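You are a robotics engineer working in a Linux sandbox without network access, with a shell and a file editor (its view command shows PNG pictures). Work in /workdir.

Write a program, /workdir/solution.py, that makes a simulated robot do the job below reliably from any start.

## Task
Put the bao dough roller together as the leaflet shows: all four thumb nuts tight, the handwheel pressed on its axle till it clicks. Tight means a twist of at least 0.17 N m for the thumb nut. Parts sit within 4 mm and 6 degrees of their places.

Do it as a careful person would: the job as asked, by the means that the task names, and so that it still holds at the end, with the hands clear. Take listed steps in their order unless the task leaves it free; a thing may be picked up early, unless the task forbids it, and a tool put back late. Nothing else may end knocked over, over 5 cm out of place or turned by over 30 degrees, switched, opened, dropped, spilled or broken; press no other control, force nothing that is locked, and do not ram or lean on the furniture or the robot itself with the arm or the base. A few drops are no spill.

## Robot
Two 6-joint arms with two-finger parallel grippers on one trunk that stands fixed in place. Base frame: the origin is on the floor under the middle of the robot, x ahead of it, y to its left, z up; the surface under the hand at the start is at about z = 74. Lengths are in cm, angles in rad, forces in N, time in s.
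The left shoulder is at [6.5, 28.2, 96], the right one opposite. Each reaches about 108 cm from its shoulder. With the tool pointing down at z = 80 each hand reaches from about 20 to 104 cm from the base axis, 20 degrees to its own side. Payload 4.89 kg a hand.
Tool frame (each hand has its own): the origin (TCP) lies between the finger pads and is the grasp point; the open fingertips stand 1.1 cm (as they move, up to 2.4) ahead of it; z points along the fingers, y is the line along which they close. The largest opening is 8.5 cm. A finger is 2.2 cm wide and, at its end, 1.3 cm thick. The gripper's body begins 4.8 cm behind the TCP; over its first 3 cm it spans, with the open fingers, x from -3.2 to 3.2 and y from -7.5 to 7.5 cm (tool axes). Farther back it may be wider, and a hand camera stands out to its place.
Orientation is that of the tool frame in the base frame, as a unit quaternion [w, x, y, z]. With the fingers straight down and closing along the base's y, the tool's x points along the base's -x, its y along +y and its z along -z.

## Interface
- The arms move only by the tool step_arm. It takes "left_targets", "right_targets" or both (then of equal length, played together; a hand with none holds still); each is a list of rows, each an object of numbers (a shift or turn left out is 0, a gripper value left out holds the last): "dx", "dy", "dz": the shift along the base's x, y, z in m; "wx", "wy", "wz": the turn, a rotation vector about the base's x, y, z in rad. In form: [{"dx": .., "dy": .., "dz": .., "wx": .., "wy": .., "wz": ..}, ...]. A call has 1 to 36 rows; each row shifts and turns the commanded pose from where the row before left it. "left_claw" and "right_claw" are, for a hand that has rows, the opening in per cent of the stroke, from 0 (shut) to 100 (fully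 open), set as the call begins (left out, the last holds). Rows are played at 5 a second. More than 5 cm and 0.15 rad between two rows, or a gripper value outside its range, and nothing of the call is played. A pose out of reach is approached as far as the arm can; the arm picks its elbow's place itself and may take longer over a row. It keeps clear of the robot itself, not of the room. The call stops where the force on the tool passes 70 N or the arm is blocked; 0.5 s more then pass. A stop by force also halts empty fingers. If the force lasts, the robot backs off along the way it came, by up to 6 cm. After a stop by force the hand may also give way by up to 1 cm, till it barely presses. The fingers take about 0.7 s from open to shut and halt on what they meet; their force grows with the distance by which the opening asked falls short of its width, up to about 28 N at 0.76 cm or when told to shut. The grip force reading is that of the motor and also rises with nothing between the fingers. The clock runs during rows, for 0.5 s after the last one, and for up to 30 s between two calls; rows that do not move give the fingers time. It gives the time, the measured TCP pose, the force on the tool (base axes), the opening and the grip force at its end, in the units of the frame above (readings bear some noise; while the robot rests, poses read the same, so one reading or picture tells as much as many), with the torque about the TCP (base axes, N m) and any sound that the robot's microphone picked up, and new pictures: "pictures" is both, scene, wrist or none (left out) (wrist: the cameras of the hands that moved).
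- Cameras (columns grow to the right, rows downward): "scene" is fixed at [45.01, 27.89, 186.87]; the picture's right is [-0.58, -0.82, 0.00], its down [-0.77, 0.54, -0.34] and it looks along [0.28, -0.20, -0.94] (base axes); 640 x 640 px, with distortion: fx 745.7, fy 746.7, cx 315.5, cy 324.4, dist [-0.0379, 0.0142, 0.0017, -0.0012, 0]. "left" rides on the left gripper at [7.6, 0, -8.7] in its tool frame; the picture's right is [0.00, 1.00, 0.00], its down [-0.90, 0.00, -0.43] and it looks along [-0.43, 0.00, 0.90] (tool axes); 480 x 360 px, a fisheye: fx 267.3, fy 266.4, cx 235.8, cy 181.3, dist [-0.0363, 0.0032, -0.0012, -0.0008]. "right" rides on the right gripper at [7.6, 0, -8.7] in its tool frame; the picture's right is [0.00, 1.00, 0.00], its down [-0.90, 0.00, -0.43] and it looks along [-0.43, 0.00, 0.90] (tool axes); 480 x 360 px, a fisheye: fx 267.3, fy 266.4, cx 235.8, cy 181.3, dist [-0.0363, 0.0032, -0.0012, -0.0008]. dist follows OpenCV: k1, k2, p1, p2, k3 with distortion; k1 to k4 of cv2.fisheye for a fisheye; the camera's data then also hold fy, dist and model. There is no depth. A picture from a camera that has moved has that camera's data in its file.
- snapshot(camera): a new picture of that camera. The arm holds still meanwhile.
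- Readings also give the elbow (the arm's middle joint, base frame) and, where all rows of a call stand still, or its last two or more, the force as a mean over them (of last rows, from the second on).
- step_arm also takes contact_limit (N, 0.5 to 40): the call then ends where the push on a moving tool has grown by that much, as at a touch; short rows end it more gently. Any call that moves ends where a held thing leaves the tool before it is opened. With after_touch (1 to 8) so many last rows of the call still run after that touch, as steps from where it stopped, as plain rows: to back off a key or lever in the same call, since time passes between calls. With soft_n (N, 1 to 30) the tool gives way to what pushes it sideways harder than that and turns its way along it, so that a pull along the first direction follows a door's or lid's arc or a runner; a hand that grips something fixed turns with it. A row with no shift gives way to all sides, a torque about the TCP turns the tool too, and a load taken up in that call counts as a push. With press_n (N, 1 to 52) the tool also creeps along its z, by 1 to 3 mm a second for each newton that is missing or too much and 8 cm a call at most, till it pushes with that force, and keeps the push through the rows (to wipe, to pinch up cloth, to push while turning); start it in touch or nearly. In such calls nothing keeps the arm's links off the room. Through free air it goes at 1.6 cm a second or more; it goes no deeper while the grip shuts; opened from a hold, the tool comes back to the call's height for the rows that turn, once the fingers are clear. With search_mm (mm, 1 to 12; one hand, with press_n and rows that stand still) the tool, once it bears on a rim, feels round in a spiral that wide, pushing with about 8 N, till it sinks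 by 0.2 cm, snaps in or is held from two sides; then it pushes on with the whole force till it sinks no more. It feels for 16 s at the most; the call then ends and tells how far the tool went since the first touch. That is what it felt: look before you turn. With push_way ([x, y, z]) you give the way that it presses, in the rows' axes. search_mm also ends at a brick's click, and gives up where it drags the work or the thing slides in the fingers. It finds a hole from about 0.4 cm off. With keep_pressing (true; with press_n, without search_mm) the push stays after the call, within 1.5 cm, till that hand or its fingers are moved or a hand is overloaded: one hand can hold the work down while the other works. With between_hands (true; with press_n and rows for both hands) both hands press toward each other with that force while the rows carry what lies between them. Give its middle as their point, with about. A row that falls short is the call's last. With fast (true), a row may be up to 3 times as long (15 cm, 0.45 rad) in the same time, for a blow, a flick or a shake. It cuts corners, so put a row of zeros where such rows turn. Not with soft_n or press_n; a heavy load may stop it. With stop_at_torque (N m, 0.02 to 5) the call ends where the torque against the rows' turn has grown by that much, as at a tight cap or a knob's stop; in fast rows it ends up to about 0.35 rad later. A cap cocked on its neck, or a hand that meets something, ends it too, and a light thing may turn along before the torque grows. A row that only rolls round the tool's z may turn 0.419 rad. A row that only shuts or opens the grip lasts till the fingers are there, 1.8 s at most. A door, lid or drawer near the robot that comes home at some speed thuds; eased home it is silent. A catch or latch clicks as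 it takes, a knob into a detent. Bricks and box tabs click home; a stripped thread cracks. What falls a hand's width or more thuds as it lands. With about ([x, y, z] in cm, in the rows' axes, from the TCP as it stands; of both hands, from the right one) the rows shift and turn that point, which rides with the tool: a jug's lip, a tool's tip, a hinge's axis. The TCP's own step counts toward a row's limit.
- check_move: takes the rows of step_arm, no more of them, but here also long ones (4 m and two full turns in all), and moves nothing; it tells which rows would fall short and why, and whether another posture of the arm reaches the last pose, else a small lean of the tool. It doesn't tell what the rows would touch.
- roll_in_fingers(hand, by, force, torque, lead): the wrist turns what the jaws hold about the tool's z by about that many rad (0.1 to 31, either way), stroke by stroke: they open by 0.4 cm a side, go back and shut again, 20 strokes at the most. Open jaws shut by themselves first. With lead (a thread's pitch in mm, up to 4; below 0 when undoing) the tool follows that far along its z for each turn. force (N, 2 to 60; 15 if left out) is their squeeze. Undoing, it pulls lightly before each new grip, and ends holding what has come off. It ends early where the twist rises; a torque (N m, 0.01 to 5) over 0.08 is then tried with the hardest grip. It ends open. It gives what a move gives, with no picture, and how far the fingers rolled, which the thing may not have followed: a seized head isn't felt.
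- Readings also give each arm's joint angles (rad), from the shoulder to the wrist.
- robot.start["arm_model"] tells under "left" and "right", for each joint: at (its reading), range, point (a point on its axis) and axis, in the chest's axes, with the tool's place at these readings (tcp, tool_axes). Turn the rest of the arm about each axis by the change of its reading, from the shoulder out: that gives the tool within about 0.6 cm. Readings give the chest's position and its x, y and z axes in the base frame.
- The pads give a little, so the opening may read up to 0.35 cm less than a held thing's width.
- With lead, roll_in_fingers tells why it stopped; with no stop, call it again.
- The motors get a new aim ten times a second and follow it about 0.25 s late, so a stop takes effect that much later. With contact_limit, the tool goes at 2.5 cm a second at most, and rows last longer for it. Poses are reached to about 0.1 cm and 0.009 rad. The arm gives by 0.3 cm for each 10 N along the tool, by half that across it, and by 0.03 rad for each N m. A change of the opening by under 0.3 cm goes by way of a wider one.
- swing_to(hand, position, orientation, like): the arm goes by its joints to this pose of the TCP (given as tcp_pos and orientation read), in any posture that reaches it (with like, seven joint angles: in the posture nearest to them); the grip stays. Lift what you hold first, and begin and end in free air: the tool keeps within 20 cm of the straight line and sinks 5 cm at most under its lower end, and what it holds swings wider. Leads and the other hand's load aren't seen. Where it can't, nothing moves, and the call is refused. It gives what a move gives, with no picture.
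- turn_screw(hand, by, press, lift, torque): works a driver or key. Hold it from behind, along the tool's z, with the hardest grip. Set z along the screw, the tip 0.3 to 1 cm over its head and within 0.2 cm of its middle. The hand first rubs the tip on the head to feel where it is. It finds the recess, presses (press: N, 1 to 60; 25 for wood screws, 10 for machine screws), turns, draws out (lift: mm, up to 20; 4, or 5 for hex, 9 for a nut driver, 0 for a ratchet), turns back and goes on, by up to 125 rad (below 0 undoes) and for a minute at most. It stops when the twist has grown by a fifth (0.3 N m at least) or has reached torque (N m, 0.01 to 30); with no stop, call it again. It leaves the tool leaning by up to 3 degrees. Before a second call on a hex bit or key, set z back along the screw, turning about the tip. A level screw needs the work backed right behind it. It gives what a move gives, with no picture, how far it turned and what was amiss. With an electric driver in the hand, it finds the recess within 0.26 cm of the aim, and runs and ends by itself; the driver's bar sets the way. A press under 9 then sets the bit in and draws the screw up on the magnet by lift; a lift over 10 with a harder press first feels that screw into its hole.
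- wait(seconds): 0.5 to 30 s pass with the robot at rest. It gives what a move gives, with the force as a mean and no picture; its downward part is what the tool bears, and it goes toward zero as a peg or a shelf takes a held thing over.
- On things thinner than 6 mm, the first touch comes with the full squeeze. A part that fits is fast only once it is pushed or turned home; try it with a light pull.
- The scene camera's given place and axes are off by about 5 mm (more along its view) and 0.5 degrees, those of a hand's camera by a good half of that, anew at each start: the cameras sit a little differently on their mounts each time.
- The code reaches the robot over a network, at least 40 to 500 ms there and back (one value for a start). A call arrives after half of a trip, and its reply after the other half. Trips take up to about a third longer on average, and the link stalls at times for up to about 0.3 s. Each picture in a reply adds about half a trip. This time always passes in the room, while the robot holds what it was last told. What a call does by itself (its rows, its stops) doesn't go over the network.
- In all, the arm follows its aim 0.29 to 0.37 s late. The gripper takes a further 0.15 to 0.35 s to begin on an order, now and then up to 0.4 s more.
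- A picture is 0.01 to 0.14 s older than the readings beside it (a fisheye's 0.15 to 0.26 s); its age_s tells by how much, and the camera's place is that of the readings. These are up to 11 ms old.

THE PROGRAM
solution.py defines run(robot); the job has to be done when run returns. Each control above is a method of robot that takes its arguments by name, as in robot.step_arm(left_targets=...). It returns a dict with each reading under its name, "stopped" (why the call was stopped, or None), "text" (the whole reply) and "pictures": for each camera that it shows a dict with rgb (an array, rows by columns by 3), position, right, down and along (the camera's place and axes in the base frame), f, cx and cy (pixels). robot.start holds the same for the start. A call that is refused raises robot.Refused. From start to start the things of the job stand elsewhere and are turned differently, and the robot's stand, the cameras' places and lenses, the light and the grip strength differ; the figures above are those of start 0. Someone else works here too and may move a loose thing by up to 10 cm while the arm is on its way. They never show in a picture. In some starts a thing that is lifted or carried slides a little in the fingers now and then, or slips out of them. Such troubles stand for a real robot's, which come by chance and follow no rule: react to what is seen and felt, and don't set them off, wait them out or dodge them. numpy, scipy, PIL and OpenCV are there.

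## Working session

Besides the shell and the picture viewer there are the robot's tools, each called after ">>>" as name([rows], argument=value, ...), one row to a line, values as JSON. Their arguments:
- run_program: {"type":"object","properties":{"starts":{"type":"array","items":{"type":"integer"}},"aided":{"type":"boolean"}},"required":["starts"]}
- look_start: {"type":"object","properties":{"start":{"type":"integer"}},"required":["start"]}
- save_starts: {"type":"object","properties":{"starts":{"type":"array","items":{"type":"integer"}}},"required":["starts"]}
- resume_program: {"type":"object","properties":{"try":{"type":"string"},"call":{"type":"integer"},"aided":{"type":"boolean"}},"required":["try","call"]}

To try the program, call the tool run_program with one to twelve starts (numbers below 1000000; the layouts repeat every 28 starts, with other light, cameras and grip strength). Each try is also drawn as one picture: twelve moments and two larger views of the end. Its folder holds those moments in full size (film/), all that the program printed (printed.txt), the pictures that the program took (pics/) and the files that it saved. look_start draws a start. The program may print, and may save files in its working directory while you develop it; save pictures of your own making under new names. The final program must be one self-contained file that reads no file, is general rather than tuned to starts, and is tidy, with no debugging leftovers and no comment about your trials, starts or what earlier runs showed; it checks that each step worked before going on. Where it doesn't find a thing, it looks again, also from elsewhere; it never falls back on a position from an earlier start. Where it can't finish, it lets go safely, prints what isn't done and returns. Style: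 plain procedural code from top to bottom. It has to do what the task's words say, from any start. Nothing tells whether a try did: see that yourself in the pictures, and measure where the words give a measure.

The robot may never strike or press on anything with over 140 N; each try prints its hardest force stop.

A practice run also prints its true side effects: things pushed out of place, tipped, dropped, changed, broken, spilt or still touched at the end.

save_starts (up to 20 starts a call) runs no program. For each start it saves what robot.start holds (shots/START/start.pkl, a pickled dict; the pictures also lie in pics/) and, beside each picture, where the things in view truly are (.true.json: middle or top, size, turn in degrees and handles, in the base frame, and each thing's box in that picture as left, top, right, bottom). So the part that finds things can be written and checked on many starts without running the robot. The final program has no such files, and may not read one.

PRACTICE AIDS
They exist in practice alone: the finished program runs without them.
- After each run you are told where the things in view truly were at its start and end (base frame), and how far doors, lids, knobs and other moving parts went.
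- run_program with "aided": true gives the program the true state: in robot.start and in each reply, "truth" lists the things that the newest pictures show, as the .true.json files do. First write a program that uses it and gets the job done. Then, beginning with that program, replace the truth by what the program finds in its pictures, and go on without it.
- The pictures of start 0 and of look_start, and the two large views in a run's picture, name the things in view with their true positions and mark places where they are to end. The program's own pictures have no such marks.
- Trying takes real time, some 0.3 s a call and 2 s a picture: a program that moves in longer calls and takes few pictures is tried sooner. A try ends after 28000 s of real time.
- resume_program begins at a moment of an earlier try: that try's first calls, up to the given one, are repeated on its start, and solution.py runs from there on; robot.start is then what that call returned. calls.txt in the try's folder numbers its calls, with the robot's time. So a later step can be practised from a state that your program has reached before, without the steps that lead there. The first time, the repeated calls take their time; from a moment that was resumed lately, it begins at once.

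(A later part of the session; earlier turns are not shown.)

>>> run_program(starts=[196,197,198,199,200,201,202,203,204,205,206,207], aided=false)

```text
start 196: the program ran to its end; ended at 2045 s after 462 calls; force stops 0; side effects: none; picture: runs/038_start196/film.png
truly, at the start (base frame, cm): brass block middle [65.8, 44.2, 75.3], turned 128.0 degrees; brass block middle [77.6, 19.1, 75.3], turned -84.0 degrees; white block middle [65.4, 20.6, 76.0], turned 90.0 degrees; white block middle [82.6, 29.6, 76.0], turned -131.0 degrees; black block middle [66.9, 27.2, 75.2], turned -143.0 degrees; black block middle [70.0, 35.2, 75.2], turned -110.0 degrees; wooden roller middle [67.2, -30.1, 76.3], turned 19.0 degrees; steel roller middle [73.8, -29.0, 76.3], turned 19.0 degrees; finger guard middle [84.4, -25.5, 75.0], turned 88.0 degrees; feed shelf middle [94.3, 27.4, 75.0], turned 116.0 degrees; dough tray middle [93.7, 5.2, 75.1], turned -82.0 degrees; thumb nut middle [73.9, 13.8, 74.7], turned -1.0 degrees; thumb nut middle [89.5, -8.2, 74.7], turned -56.0 degrees; thumb nut middle [64.4, -12.4, 74.7], turned 0.0 degrees; thumb nut middle [94.3, -9.8, 74.7], turned 175.0 degrees; handwheel middle [96.3, -36.5, 76.1], turned 164.0 degrees
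truly, at the end (base frame, cm): brass block middle [74.5, -5.0, 76.1], turned 91.0 degrees; brass block middle [74.5, 9.1, 76.1], turned -90.0 degrees; white block middle [74.6, 9.1, 79.4], turned 90.0 degrees; white block middle [74.6, -4.9, 79.4], turned -90.0 degrees; black block middle [74.5, 9.0, 82.6], turned -90.0 degrees; black block middle [74.5, -5.1, 82.6], turned -90.0 degrees; wooden roller middle [74.5, 2.0, 77.4], turned -180.0 degrees; steel roller middle [74.5, 0.9, 81.4], turned 0.0 degrees; finger guard middle [74.4, 2.0, 84.8], turned 90.0 degrees; feed shelf middle [67.3, 2.1, 79.6], turned 90.0 degrees; dough tray middle [81.9, 2.0, 75.9], turned -90.0 degrees; thumb nut middle [72.1, 9.0, 84.9], turned -56.0 degrees; thumb nut middle [76.9, 9.0, 84.9], turned 26.0 degrees; thumb nut middle [72.1, -5.0, 84.9], turned -32.0 degrees; thumb nut middle [76.9, -5.0, 84.9], turned 174.0 degrees; handwheel middle [74.6, -9.2, 81.4], turned 17.0 degrees
the left hand was stopped: stopped in row 12 (left hand): the force on the tool changed by as much as was asked; the commanded pose now lies on the row's line, as far along as the tool got
The roller is put together.

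start 197: the program ran to its end; ended at 1880 s after 468 calls; force stops 0; side effects: none; picture: runs/038_start197/film.png
truly, at the start (base frame, cm): brass block middle [62.7, 22.8, 75.3], turned 76.0 degrees; brass block middle [70.8, 20.9, 75.3], turned 174.0 degrees; white block middle [59.2, -1.5, 76.0], turned 155.0 degrees; white block middle [72.8, 46.0, 76.0], turned 173.0 degrees; black block middle [71.0, 36.8, 75.2], turned 140.0 degrees; black block middle [96.7, 41.4, 75.2], turned 96.0 degrees; wooden roller middle [66.5, -22.8, 76.3], turned -8.0 degrees; steel roller middle [72.9, -24.8, 76.3], turned -7.0 degrees; finger guard middle [85.6, -23.6, 75.0], turned 73.0 degrees; feed shelf middle [87.3, 25.8, 75.0], turned -92.0 degrees; dough tray middle [92.0, 12.4, 75.1], turned 96.0 degrees; thumb nut middle [85.1, -10.8, 74.7], turned -108.0 degrees; thumb nut middle [88.3, -6.0, 74.7], turned 114.0 degrees; thumb nut middle [67.4, -8.0, 74.7], turned 92.0 degrees; thumb nut middle [62.2, -9.5, 74.7], turned 133.0 degrees; handwheel middle [105.3, -22.8, 76.1], turned 58.0 degrees
truly, at the end (base frame, cm): brass block middle [74.5, 0.0, 76.1], turned 90.0 degrees; brass block middle [74.5, 14.1, 76.1], turned 90.0 degrees; white block middle [74.6, 14.0, 79.4], turned 90.0 degrees; white block middle [74.5, 0.0, 79.4], turned 90.0 degrees; black block middle [74.4, 14.0, 82.6], turned 90.0 degrees; black block middle [74.4, -0.1, 82.6], turned 90.0 degrees; wooden roller middle [74.5, 7.0, 77.4], turned 180.0 degrees; steel roller middle [74.5, 5.9, 81.4], turned 0.0 degrees; finger guard middle [74.4, 6.9, 84.8], turned -90.0 degrees; feed shelf middle [67.3, 7.0, 79.6], turned -90.0 degrees; dough tray middle [82.0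, 6.9, 75.9], turned 90.0 degrees; thumb nut middle [72.1, 0.0, 84.9], turned -137.0 degrees; thumb nut middle [76.9, 14.0, 84.9], turned 69.0 degrees; thumb nut middle [72.1, 14.0, 84.9], turned 78.0 degrees; thumb nut middle [76.9, 0.0, 84.9], turned 102.0 degrees; handwheel middle [74.5, -4.3, 81.4], turned 180.0 degrees
the left hand was stopped: stopped in row 12 (left hand): the held thing left the tool; the commanded pose is now the measured one
the thumb nut is not where it should be
The roller is put together.

start 198: the program ran to its end; ended at 1861 s after 428 calls; force stops 0; side effects: none; picture: runs/038_start198/film.png
truly, at the start (base frame, cm): brass block middle [70.3, 22.9, 75.3], turned 36.0 degrees; brass block middle [66.3, 38.7, 75.3], turned -41.0 degrees; white block middle [59.1, -0.8, 76.0], turned -7.0 degrees; white block middle [80.6, 33.6, 76.0], turned -86.0 degrees; black block middle [65.6, 13.3, 75.2], turned -69.0 degrees; black block middle [89.9, 19.3, 75.2], turned -93.0 degrees; wooden roller middle [64.5, -16.2, 76.3], turned -20.0 degrees; steel roller middle [70.3, -19.6, 76.3], turned -20.0 degrees; finger guard middle [82.2, -18.9, 75.0], turned 84.0 degrees; feed shelf middle [92.6, 37.5, 75.0], turned -76.0 degrees; dough tray middle [93.8, 9.3, 75.1], turned 167.0 degrees; thumb nut middle [81.9, 22.4, 74.7], turned -173.0 degrees; thumb nut middle [92.0, 23.3, 74.7], turned -164.0 degrees; thumb nut middle [90.2, -0.5, 74.7], turned 95.0 degrees; thumb nut middle [96.2, -18.0, 74.7], turned -157.0 degrees; handwheel middle [95.2, -11.3, 76.1], turned -166.0 degrees
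truly, at the end (base frame, cm): brass block middle [74.5, 9.1, 76.1], turned 90.0 degrees; brass block middle [74.5, -5.0, 76.1], turned -89.0 degrees; white block middle [74.4, 9.0, 79.4], turned -90.0 degrees; white block middle [74.5, -5.0, 79.4], turned -90.0 degrees; black block middle [74.5, 9.0, 82.6], turned -90.0 degrees; black block middle [74.4, -5.0, 82.6], turned -90.0 degrees; wooden roller middle [74.5, 2.1, 77.4], turned -180.0 degrees; steel roller middle [74.5, 0.9, 81.4], turned 0.0 degrees; finger guard middle [74.5, 2.0, 84.8], turned -90.0 degrees; feed shelf middle [67.3, 2.1, 79.6], turned -90.0 degrees; dough tray middle [82.0, 1.9, 75.9], turned 90.0 degrees; thumb nut middle [72.1, 9.0, 84.9], turned 161.0 degrees; thumb nut middle [76.9, -5.0, 84.9], turned 164.0 degrees; thumb nut middle [76.9, 9.0, 84.9], turned 23.0 degrees; thumb nut middle [72.1, -5.0, 84.9], turned -75.0 degrees; handwheel middle [74.5, -9.3, 81.4], turned 1.0 degrees
the dough tray is not where it should be
The roller is put together.

start 199: the program ran to its end; ended at 1919 s after 449 calls; force stops 0; side effects: none; picture: runs/038_start199/film.png
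truly, at the start (base frame, cm): brass block middle [72.6, 27.5, 75.3], turned 1.0 degrees; brass block middle [82.7, 27.3, 75.3], turned -104.0 degrees; white block middle [66.9, 8.4, 76.0], turned -61.0 degrees; white block middle [70.4, 16.0, 76.0], turned -133.0 degrees; black block middle [73.4, 7.9, 75.2], turned -176.0 degrees; black block middle [63.9, 29.4, 75.2], turned 177.0 degrees; wooden roller middle [69.7, -36.1, 76.3], turned 3.0 degrees; steel roller middle [76.4, -37.0, 76.3], turned 3.0 degrees; finger guard middle [90.7, -30.5, 75.0], turned -13.0 degrees; feed shelf middle [91.7, 15.5, 75.0], turned -5.0 degrees; dough tray middle [99.0, -6.5, 75.1], turned -86.0 degrees; thumb nut middle [64.2, -17.5, 74.7], turned -147.0 degrees; thumb nut middle [80.1, 4.6, 74.7], turned -148.0 degrees; thumb nut middle [97.1, -20.9, 74.7], turned -100.0 degrees; thumb nut middle [90.4, -38.9, 74.7], turned 2.0 degrees; handwheel middle [100.4, -41.5, 76.1], turned -109.0 degrees
truly, at the end (base frame, cm): brass block middle [79.6, -15.0, 76.1], turned 90.0 degrees; brass block middle [79.6, -1.0, 76.1], turned -91.0 degrees; white block middle [79.4, -1.1, 79.4], turned -90.0 degrees; white block middle [79.5, -15.0, 79.4], turned -90.0 degrees; black block middle [79.5, -1.0, 82.6], turned -90.0 degrees; black block middle [79.4, -15.0, 82.6], turned 90.0 degrees; wooden roller middle [79.5, -8.0, 77.4], turned 180.0 degrees; steel roller middle [79.5, -9.1, 81.4], turned 0.0 degrees; finger guard middle [79.4, -7.9, 84.8], turned 90.0 degrees; feed shelf middle [72.3, -8.0, 79.6], turned -90.0 degrees; dough tray middle [87.0, -8.0, 75.9], turned -90.0 degrees; thumb nut middle [81.9, -1.0, 84.9], turned -164.0 degrees; thumb nut middle [77.1, -1.0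, 84.9], turned 148.0 degrees; thumb nut middle [77.1, -15.0, 84.9], turned -34.0 degrees; thumb nut middle [81.9, -15.0, 84.9], turned -14.0 degrees; handwheel middle [79.5, -19.3, 81.4], turned 180.0 degrees
The roller is put together.

start 200: the program ran to its end; ended at 1722 s after 420 calls; force stops 0; side effects: none; picture: runs/038_start200/film.png
truly, at the start (base frame, cm): brass block middle [63.9, 35.8, 75.3], turned -6.0 degrees; brass block middle [84.0, 28.7, 75.3], turned -68.0 degrees; white block middle [90.9, 42.9, 76.0], turned -22.0 degrees; white block middle [58.9, 6.8, 76.0], turned 3.0 degrees; black block middle [61.3, 50.0, 75.2], turned 106.0 degrees; black block middle [63.6, 29.1, 75.2], turned -105.0 degrees; wooden roller middle [60.8, -10.8, 76.3], turned -5.0 degrees; steel roller middle [67.2, -12.6, 76.3], turned -5.0 degrees; finger guard middle [81.8, -28.3, 75.0], turned -96.0 degrees; feed shelf middle [76.9, 44.7, 75.0], turned -16.0 degrees; dough tray middle [94.9, 20.8, 75.1], turned -54.0 degrees; thumb nut middle [93.5, -0.8, 74.7], turned -133.0 degrees; thumb nut middle [91.6, 34.6, 74.7], turned 4.0 degrees; thumb nut middle [86.0, -9.5, 74.7], turned 40.0 degrees; thumb nut middle [89.9, 6.7, 74.7], turned 72.0 degrees; handwheel middle [79.4, -6.4, 76.1], turned 72.0 degrees
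truly, at the end (base frame, cm): brass block middle [74.5, 5.0, 76.1], turned -91.0 degrees; brass block middle [74.6, 19.0, 76.1], turned -89.0 degrees; white block middle [74.5, 5.0, 79.4], turned -90.0 degrees; white block middle [74.4, 19.0, 79.4], turned 90.0 degrees; black block middle [74.4, 5.0, 82.6], turned 90.0 degrees; black block middle [74.5, 18.9, 82.6], turned -90.0 degrees; wooden roller middle [74.5, 12.0, 77.4], turned 0.0 degrees; steel roller middle [74.5, 10.9, 81.4], turned 0.0 degrees; finger guard middle [74.5, 12.1, 84.8], turned -90.0 degrees; feed shelf middle [67.3, 12.0, 79.6], turned -90.0 degrees; dough tray middle [82.0, 12.0, 75.9], turned -90.0 degrees; thumb nut middle [76.9, 5.0, 84.9], turned -110.0 degrees; thumb nut middle [76.9, 19.0, 84.9], turned -14.0 degrees; thumb nut middle [72.1, 5.0, 84.9], turned 17.0 degrees; thumb nut middle [72.1, 19.0, 84.9], turned -29.0 degrees; handwheel middle [74.5, 0.7, 81.4], turned 178.0 degrees
the finger guard is not where it should be
The roller is put together.

start 201: the program ran to its end; ended at 1799 s after 409 calls; force stops 0; side effects: none; picture: runs/038_start201/film.png
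truly, at the start (base frame, cm): brass block middle [66.5, 30.3, 75.3], turned 17.0 degrees; brass block middle [61.1, 37.0, 75.3], turned 1.0 degrees; white block middle [57.5, 11.4, 76.0], turned -141.0 degrees; white block middle [82.0, 20.0, 76.0], turned 128.0 degrees; black block middle [68.7, 14.7, 75.2], turned 6.0 degrees; black block middle [73.7, 34.9, 75.2], turned 41.0 degrees; wooden roller middle [64.0, -23.4, 76.3], turned 10.0 degrees; steel roller middle [70.7, -23.4, 76.3], turned 10.0 degrees; finger guard middle [79.4, -24.5, 75.0], turned -91.0 degrees; feed shelf middle [92.7, 26.7, 75.0], turned -60.0 degrees; dough tray middle [95.4, 0.3, 75.1], turned -1.0 degrees; thumb nut middle [73.1, 21.0, 74.7], turned 107.0 degrees; thumb nut middle [94.7, -7.8, 74.7], turned -128.0 degrees; thumb nut middle [88.1, -16.6, 74.7], turned 117.0 degrees; thumb nut middle [99.4, -8.1, 74.7], turned -175.0 degrees; handwheel middle [90.5, -33.4, 76.1], turned -12.0 degrees
truly, at the end (base frame, cm): brass block middle [74.5, 9.0, 76.1], turned 90.0 degrees; brass block middle [74.5, -5.0, 76.1], turned 90.0 degrees; white block middle [74.5, -4.9, 79.4], turned -90.0 degrees; white block middle [74.5, 9.0, 79.4], turned 90.0 degrees; black block middle [74.5, 9.1, 82.6], turned 90.0 degrees; black block middle [74.5, -5.0, 82.6], turned 90.0 degrees; wooden roller middle [74.5, 2.0, 77.4], turned 180.0 degrees; steel roller middle [74.5, 0.9, 81.4], turned 0.0 degrees; finger guard middle [74.5, 2.0, 84.8], turned -90.0 degrees; feed shelf middle [67.3, 1.9, 79.6], turned -90.0 degrees; dough tray middle [82.0, 2.0, 75.9], turned -90.0 degrees; thumb nut middle [72.1, 9.0, 84.9], turned 100.0 degrees; thumb nut middle [76.9, 9.0, 84.9], turned -48.0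 degrees; thumb nut middle [72.1, -5.0, 84.9], turned 92.0 degrees; thumb nut middle [76.9, -5.0, 84.9], turned -105.0 degrees; handwheel middle [74.6, -9.2, 81.4], turned 179.0 degrees
The roller is put together.

start 202: the program ran to its end; ended at 1797 s after 424 calls; force stops 0; side effects: none; picture: runs/038_start202/film.png
truly, at the start (base frame, cm): brass block middle [95.0, 17.6, 75.3], turned -66.0 degrees; brass block middle [63.7, 29.3, 75.3], turned 87.0 degrees; white block middle [82.5, 31.7, 76.0], turned -18.0 degrees; white block middle [73.6, 13.4, 76.0], turned -19.0 degrees; black block middle [69.1, 23.5, 75.2], turned 103.0 degrees; black block middle [80.7, 8.6, 75.2], turned 107.0 degrees; wooden roller middle [60.4, -32.3, 76.3], turned -2.0 degrees; steel roller middle [67.0, -33.7, 76.3], turned -2.0 degrees; finger guard middle [77.4, -30.5, 75.0], turned -86.0 degrees; feed shelf middle [98.7, 28.7, 75.0], turned 89.0 degrees; dough tray middle [94.2, 3.7, 75.1], turned -96.0 degrees; thumb nut middle [86.4, 19.1, 74.7], turned -15.0 degrees; thumb nut middle [92.9, -24.9, 74.7], turned 99.0 degrees; thumb nut middle [92.7, -11.7, 74.7], turned -151.0 degrees; thumb nut middle [84.5, -36.3, 74.7], turned 99.0 degrees; handwheel middle [89.6, -44.3, 76.1], turned -79.0 degrees
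truly, at the end (base frame, cm): brass block middle [74.6, 3.9, 76.1], turned -90.0 degrees; brass block middle [74.6, -10.0, 76.1], turned 89.0 degrees; white block middle [74.5, -10.0, 79.4], turned -90.0 degrees; white block middle [74.5, 4.0, 79.4], turned -90.0 degrees; black block middle [74.6, -10.0, 82.6], turned 90.0 degrees; black block middle [74.5, 4.0, 82.6], turned 90.0 degrees; wooden roller middle [74.5, -3.0, 77.4], turned 0.0 degrees; steel roller middle [74.5, -4.1, 81.4], turned 0.0 degrees; finger guard middle [74.4, -3.0, 84.8], turned 90.0 degrees; feed shelf middle [67.3, -3.1, 79.6], turned 90.0 degrees; dough tray middle [82.0, -2.9, 75.9], turned 90.0 degrees; thumb nut middle [72.1, 4.0, 84.9], turned -37.0 degrees; thumb nut middle [72.1, -10.0, 84.9], turned 74.0 degrees; thumb nut middle [76.9, 4.0, 84.9], turned -76.0 degrees; thumb nut middle [76.9, -10.0, 84.9], turned 63.0 degrees; handwheel middle [74.5, -14.2, 81.4], turned 178.0 degrees
the thumb nut is not where it should be
The roller is put together.

start 203: the program ran to its end; ended at 1610 s after 393 calls; force stops 0; side effects: none; picture: runs/038_start203/film.png
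truly, at the start (base frame, cm): brass block middle [76.1, 31.4, 75.3], turned 74.0 degrees; brass block middle [77.7, 19.9, 75.3], turned -112.0 degrees; white block middle [62.6, 2.0, 76.0], turned 6.0 degrees; white block middle [84.4, 36.6, 76.0], turned -144.0 degrees; black block middle [65.5, 24.8, 75.2], turned 10.0 degrees; black block middle [95.4, -5.6, 75.2], turned 136.0 degrees; wooden roller middle [66.4, -15.0, 76.3], turned -17.0 degrees; steel roller middle [72.4, -18.1, 76.3], turned -17.0 degrees; finger guard middle [83.7, -35.3, 75.0], turned -79.0 degrees; feed shelf middle [99.6, 33.6, 75.0], turned 92.0 degrees; dough tray middle [97.3, 13.7, 75.1], turned 170.0 degrees; thumb nut middle [88.0, -14.2, 74.7], turned -107.0 degrees; thumb nut middle [87.5, 17.9, 74.7], turned -12.0 degrees; thumb nut middle [84.7, -19.9, 74.7], turned -143.0 degrees; thumb nut middle [81.3, -12.3, 74.7], turned -23.0 degrees; handwheel middle [96.5, -29.8, 76.1], turned 32.0 degrees
truly, at the end (base frame, cm): brass block middle [79.5, -5.0, 76.1], turned 90.0 degrees; brass block middle [79.6, 9.0, 76.1], turned -89.0 degrees; white block middle [79.5, 9.0, 79.4], turned 90.0 degrees; white block middle [79.5, -5.0, 79.4], turned -90.0 degrees; black block middle [79.5, 9.0, 82.6], turned 90.0 degrees; black block middle [79.5, -5.0, 82.6], turned 90.0 degrees; wooden roller middle [79.5, 2.0, 77.4], turned 0.0 degrees; steel roller middle [79.6, 0.9, 81.4], turned 0.0 degrees; finger guard middle [79.4, 2.0, 84.8], turned 90.0 degrees; feed shelf middle [72.3, 2.0, 79.6], turned 90.0 degrees; dough tray middle [87.0, 1.9, 75.9], turned 90.0 degrees; thumb nut middle [77.1, -5.0, 84.9], turned -133.0 degrees; thumb nut middle [77.1, 9.0, 84.9], turned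 -38.0 degrees; thumb nut middle [81.9, -5.0, 84.9], turned 180.0 degrees; thumb nut middle [81.9, 9.0, 84.9], turned -118.0 degrees; handwheel middle [79.6, -9.3, 81.4], turned 124.0 degrees
The roller is put together.

start 204: the program ran to its end; ended at 1793 s after 402 calls; force stops 0; side effects: none; picture: runs/038_start204/film.png
truly, at the start (base frame, cm): brass block middle [93.7, 3.9, 75.3], turned 82.0 degrees; brass block middle [75.4, 26.1, 75.3], turned -74.0 degrees; white block middle [61.5, 18.8, 76.0], turned -81.0 degrees; white block middle [59.0, 26.2, 76.0], turned 13.0 degrees; black block middle [70.4, 33.8, 75.2], turned 7.0 degrees; black block middle [84.0, 25.4, 75.2], turned 103.0 degrees; wooden roller middle [63.8, -18.5, 76.3], turned 7.0 degrees; steel roller middle [70.5, -18.9, 76.3], turned 7.0 degrees; finger guard middle [80.0, -21.1, 75.0], turned -96.0 degrees; feed shelf middle [84.2, 36.5, 75.0], turned -127.0 degrees; dough tray middle [94.4, 13.6, 75.1], turned 116.0 degrees; thumb nut middle [77.8, -7.2, 74.7], turned -83.0 degrees; thumb nut middle [69.1, 19.7, 74.7], turned 152.0 degrees; thumb nut middle [73.6, -6.1, 74.7], turned 91.0 degrees; thumb nut middle [88.1, -21.4, 74.7], turned 167.0 degrees; handwheel middle [92.9, -36.1, 76.1], turned -147.0 degrees
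truly, at the end (base frame, cm): brass block middle [74.5, 0.0, 76.1], turned 91.0 degrees; brass block middle [74.5, 14.0, 76.1], turned -90.0 degrees; white block middle [74.4, 14.0, 79.4], turned -90.0 degrees; white block middle [74.5, 0.0, 79.4], turned 90.0 degrees; black block middle [74.5, 0.0, 82.6], turned 90.0 degrees; black block middle [74.4, 14.0, 82.6], turned 90.0 degrees; wooden roller middle [74.5, 7.0, 77.4], turned -180.0 degrees; steel roller middle [74.5, 5.9, 81.4], turned 0.0 degrees; finger guard middle [74.5, 7.0, 84.8], turned -90.0 degrees; feed shelf middle [67.4, 7.0, 79.6], turned -90.0 degrees; dough tray middle [82.0, 6.9, 75.9], turned 90.0 degrees; thumb nut middle [72.1, 0.0, 84.9], turned 168.0 degrees; thumb nut middle [72.1, 14.0, 84.9], turned 155.0 degrees; thumb nut middle [76.9, 14.0, 84.9], turned 0.0 degrees; thumb nut middle [76.9, 0.0, 84.9], turned 136.0 degrees; handwheel middle [74.6, -4.2, 81.4], turned 1.0 degrees
The roller is put together.

start 205: the program ran to its end; ended at 1942 s after 448 calls; force stops 0; side effects: none; picture: runs/038_start205/film.png
truly, at the start (base frame, cm): brass block middle [77.9, 33.5, 75.3], turned 117.0 degrees; brass block middle [68.7, 25.8, 75.3], turned -84.0 degrees; white block middle [89.5, 24.6, 76.0], turned 21.0 degrees; white block middle [68.5, 36.6, 76.0], turned 176.0 degrees; black block middle [62.2, 35.5, 75.2], turned 158.0 degrees; black block middle [66.6, 17.1, 75.2], turned -58.0 degrees; wooden roller middle [63.9, -23.6, 76.3], turned 11.0 degrees; steel roller middle [70.6, -23.5, 76.3], turned 11.0 degrees; finger guard middle [85.1, -18.3, 75.0], turned -110.0 degrees; feed shelf middle [88.6, 37.6, 75.0], turned 90.0 degrees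; dough tray middle [94.2, 10.5, 75.1], turned -27.0 degrees; thumb nut middle [82.2, 19.8, 74.7], turned -149.0 degrees; thumb nut middle [95.9, -21.0, 74.7], turned 36.0 degrees; thumb nut middle [99.6, -10.7, 74.7], turned 40.0 degrees; thumb nut middle [97.8, 2.0, 74.7], turned 52.0 degrees; handwheel middle [82.4, -40.5, 76.1], turned -74.0 degrees
truly, at the end (base frame, cm): brass block middle [74.5, -5.0, 76.1], turned 89.0 degrees; brass block middle [74.6, 9.0, 76.1], turned -89.0 degrees; white block middle [74.5, 9.0, 79.4], turned 90.0 degrees; white block middle [74.5, -5.0, 79.4], turned 90.0 degrees; black block middle [74.5, -5.0, 82.6], turned 90.0 degrees; black block middle [74.5, 9.0, 82.6], turned -90.0 degrees; wooden roller middle [74.5, 2.1, 77.4], turned 0.0 degrees; steel roller middle [74.5, 0.9, 81.4], turned 0.0 degrees; finger guard middle [74.4, 1.9, 84.8], turned 90.0 degrees; feed shelf middle [67.3, 2.0, 79.6], turned 90.0 degrees; dough tray middle [81.9, 1.9, 75.9], turned -90.0 degrees; thumb nut middle [72.1, 9.0, 84.9], turned -161.0 degrees; thumb nut middle [76.9, -5.0, 84.9], turned -4.0 degrees; thumb nut middle [72.1, -5.0, 84.9], turned 74.0 degrees; thumb nut middle [76.9, 9.0, 84.9], turned -9.0 degrees; handwheel middle [74.6, -9.2, 81.4], turned 2.0 degrees
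the black block is not where it should be
the left hand was stopped: stopped in row 7 (left hand): the held thing left the tool; the commanded pose is now the measured one
The roller is put together.

start 206: the program ran to its end; ended at 2174 s after 512 calls; force stops 0; side effects: none; picture: runs/038_start206/film.png
truly, at the start (base frame, cm): brass block middle [91.9, -3.4, 75.3], turned -78.0 degrees; brass block middle [71.4, 27.3, 75.3], turned -111.0 degrees; white block middle [79.1, 12.2, 76.0], turned -106.0 degrees; white block middle [60.1, 28.3, 76.0], turned 72.0 degrees; black block middle [62.1, 18.7, 75.2], turned -148.0 degrees; black block middle [70.1, 14.2, 75.2], turned -149.0 degrees; wooden roller middle [60.4, -25.8, 76.3], turned -10.0 degrees; steel roller middle [66.7, -28.1, 76.3], turned -10.0 degrees; finger guard middle [88.2, -36.7, 75.0], turned -101.0 degrees; feed shelf middle [84.0, 24.6, 75.0], turned -173.0 degrees; dough tray middle [93.9, 12.3, 75.1], turned -47.0 degrees; thumb nut middle [90.8, -9.6, 74.7], turned 127.0 degrees; thumb nut middle [60.3, -10.8, 74.7], turned -167.0 degrees; thumb nut middle [84.9, -24.5, 74.7], turned 55.0 degrees; thumb nut middle [85.9, -17.6, 74.7], turned -94.0 degrees; handwheel middle [94.5, -23.8, 76.1], turned 0.0 degrees
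truly, at the end (base frame, cm): brass block middle [74.6, 4.0, 76.1], turned -91.0 degrees; brass block middle [74.5, -10.0, 76.1], turned -89.0 degrees; white block middle [74.5, 4.0, 79.4], turned -90.0 degrees; white block middle [74.5, -10.0, 79.4], turned 90.0 degrees; black block middle [74.5, -10.0, 82.6], turned -90.0 degrees; black block middle [74.5, 4.0, 82.6], turned -90.0 degrees; wooden roller middle [74.5, -3.0, 77.4], turned 0.0 degrees; steel roller middle [74.5, -4.1, 81.4], turned 0.0 degrees; finger guard middle [74.6, -2.9, 84.8], turned -90.0 degrees; feed shelf middle [67.3, -3.0, 79.6], turned -90.0 degrees; dough tray middle [82.0, -3.1, 75.9], turned -90.0 degrees; thumb nut middle [76.9, 4.0, 84.9], turned -146.0 degrees; thumb nut middle [72.1, 4.0, 84.9], turned 167.0 degrees; thumb nut middle [76.9, -10.0, 84.9], turned 28.0 degrees; thumb nut middle [72.1, -10.0, 84.9], turned -123.0 degrees; handwheel middle [74.6, -14.2, 81.4], turned 179.0 degrees
the left hand was stopped: stopped in row 11 (left hand): the held thing left the tool; the commanded pose is now the measured one
the left hand was stopped: stopped in row 7 (left hand): the held thing left the tool; the commanded pose is now the measured one
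the left hand was stopped: stopped in row 12 (left hand): the held thing left the tool; the commanded pose is now the measured one
the right hand was stopped: stopped in row 1 (right hand): the held thing left the tool; the commanded pose is now the measured one
The roller is put together.

start 207: the program ran to its end; ended at 2042 s after 495 calls; force stops 0; side effects: none; picture: runs/038_start207/film.png
truly, at the start (base frame, cm): brass block middle [75.4, 35.4, 75.3], turned -118.0 degrees; brass block middle [75.6, 22.1, 75.3], turned 10.0 degrees; white block middle [62.6, 20.8, 76.0], turned -41.0 degrees; white block middle [96.8, 30.5, 76.0], turned -171.0 degrees; black block middle [62.1, 32.6, 75.2], turned 73.0 degrees; black block middle [58.9, 8.1, 75.2], turned 29.0 degrees; wooden roller middle [63.7, -26.7, 76.3], turned -11.0 degrees; steel roller middle [69.9, -29.2, 76.3], turned -11.0 degrees; finger guard middle [84.5, -22.2, 75.0], turned 95.0 degrees; feed shelf middle [85.7, 33.3, 75.0], turned -99.0 degrees; dough tray middle [94.4, 12.9, 75.1], turned 123.0 degrees; thumb nut middle [76.3, -13.6, 74.7], turned 148.0 degrees; thumb nut middle [83.3, 18.1, 74.7], turned -176.0 degrees; thumb nut middle [104.4, -23.8, 74.7], turned 9.0 degrees; thumb nut middle [97.6, -21.5, 74.7], turned 113.0 degrees; handwheel middle [93.4, -29.0, 76.1], turned 180.0 degrees
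truly, at the end (base frame, cm): brass block middle [74.5, -5.0, 76.1], turned -90.0 degrees; brass block middle [74.5, 9.0, 76.1], turned 90.0 degrees; white block middle [74.5, 9.0, 79.4], turned -90.0 degrees; white block middle [74.5, -5.0, 79.4], turned -90.0 degrees; black block middle [74.4, -5.0, 82.6], turned 90.0 degrees; black block middle [74.4, 9.0, 82.6], turned 90.0 degrees; wooden roller middle [74.5, 2.0, 77.4], turned -180.0 degrees; steel roller middle [74.5, 0.9, 81.4], turned 0.0 degrees; finger guard middle [74.5, 2.0, 84.8], turned 90.0 degrees; feed shelf middle [67.3, 2.1, 79.6], turned -90.0 degrees; dough tray middle [82.0, 2.1, 75.9], turned 90.0 degrees; thumb nut middle [76.9, 9.0, 84.9], turned 153.0 degrees; thumb nut middle [72.1, 9.0, 84.9], turned 176.0 degrees; thumb nut middle [76.9, -5.0, 84.9], turned -59.0 degrees; thumb nut middle [72.1, -5.0, 84.9], turned 52.0 degrees; handwheel middle [74.5, -9.2, 81.4], turned 1.0 degrees
the left hand was stopped: stopped in row 8 (left hand): the held thing left the tool; the commanded pose is now the measured one
the left hand was stopped: stopped in row 6 (left hand): the held thing left the tool; the commanded pose is now the measured one
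the right hand was stopped: stopped in row 21 (right hand): the held thing left the tool; the commanded pose is now the measured one
The roller is put together.
```

```bash
cd /workdir && cmp solution.py tmp/final_d.py && wc -l solution.py && ls runs | tail -15 && ls runs/038_start196 && grep -n -i "stop" runs/038_start196/calls.txt | head -20
```

```text
1609 solution.py
037_start156
037_start157
037_start171
038_start196
038_start197
038_start198
038_start199
038_start200
038_start201
038_start202
038_start203
038_start204
038_start205
038_start206
038_start207
calls.txt
film
film.png
pics
printed.txt
solution.py
```

View /workdir/runs/038_start206/film.png

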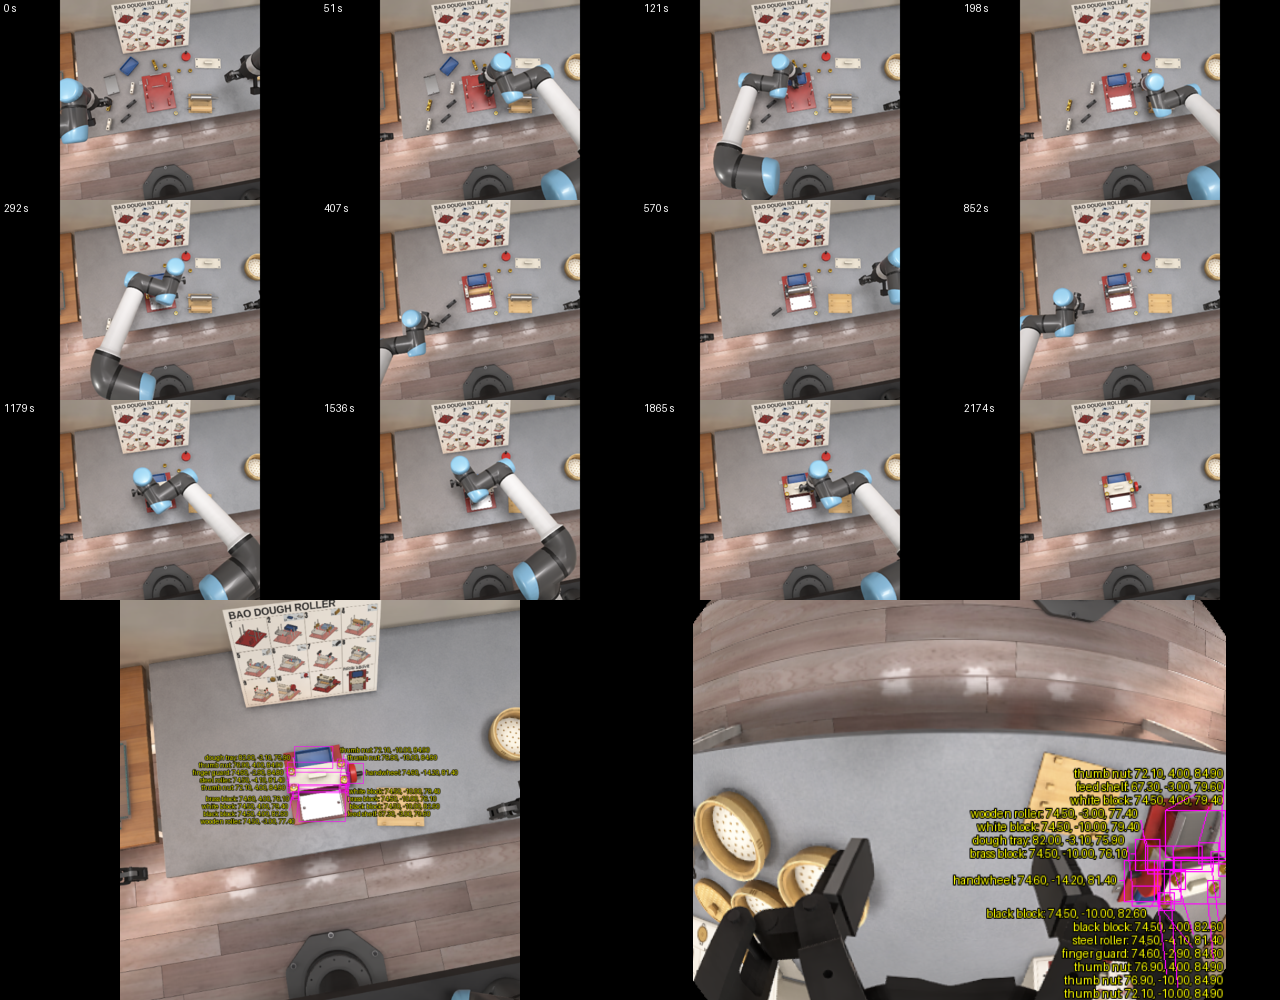

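```bash
cd /workdir && cat runs/038_start196/printed.txt | head -60; head -5 runs/038_start196/calls.txt | cut -c1-300; wc -l runs/038_start196/calls.txt
```

```text
the left hand was stopped: stopped in row 12 (left hand): the force on the tool changed by as much as was asked; the commanded pose now lies on the row's line, as far along as the tool got
The roller is put together.
1 2.8 s step_arm
2 5.0 s step_arm
3 7.9 s step_arm
4 11.0 s step_arm
5 13.7 s step_arm
462 runs/038_start196/calls.txt
```

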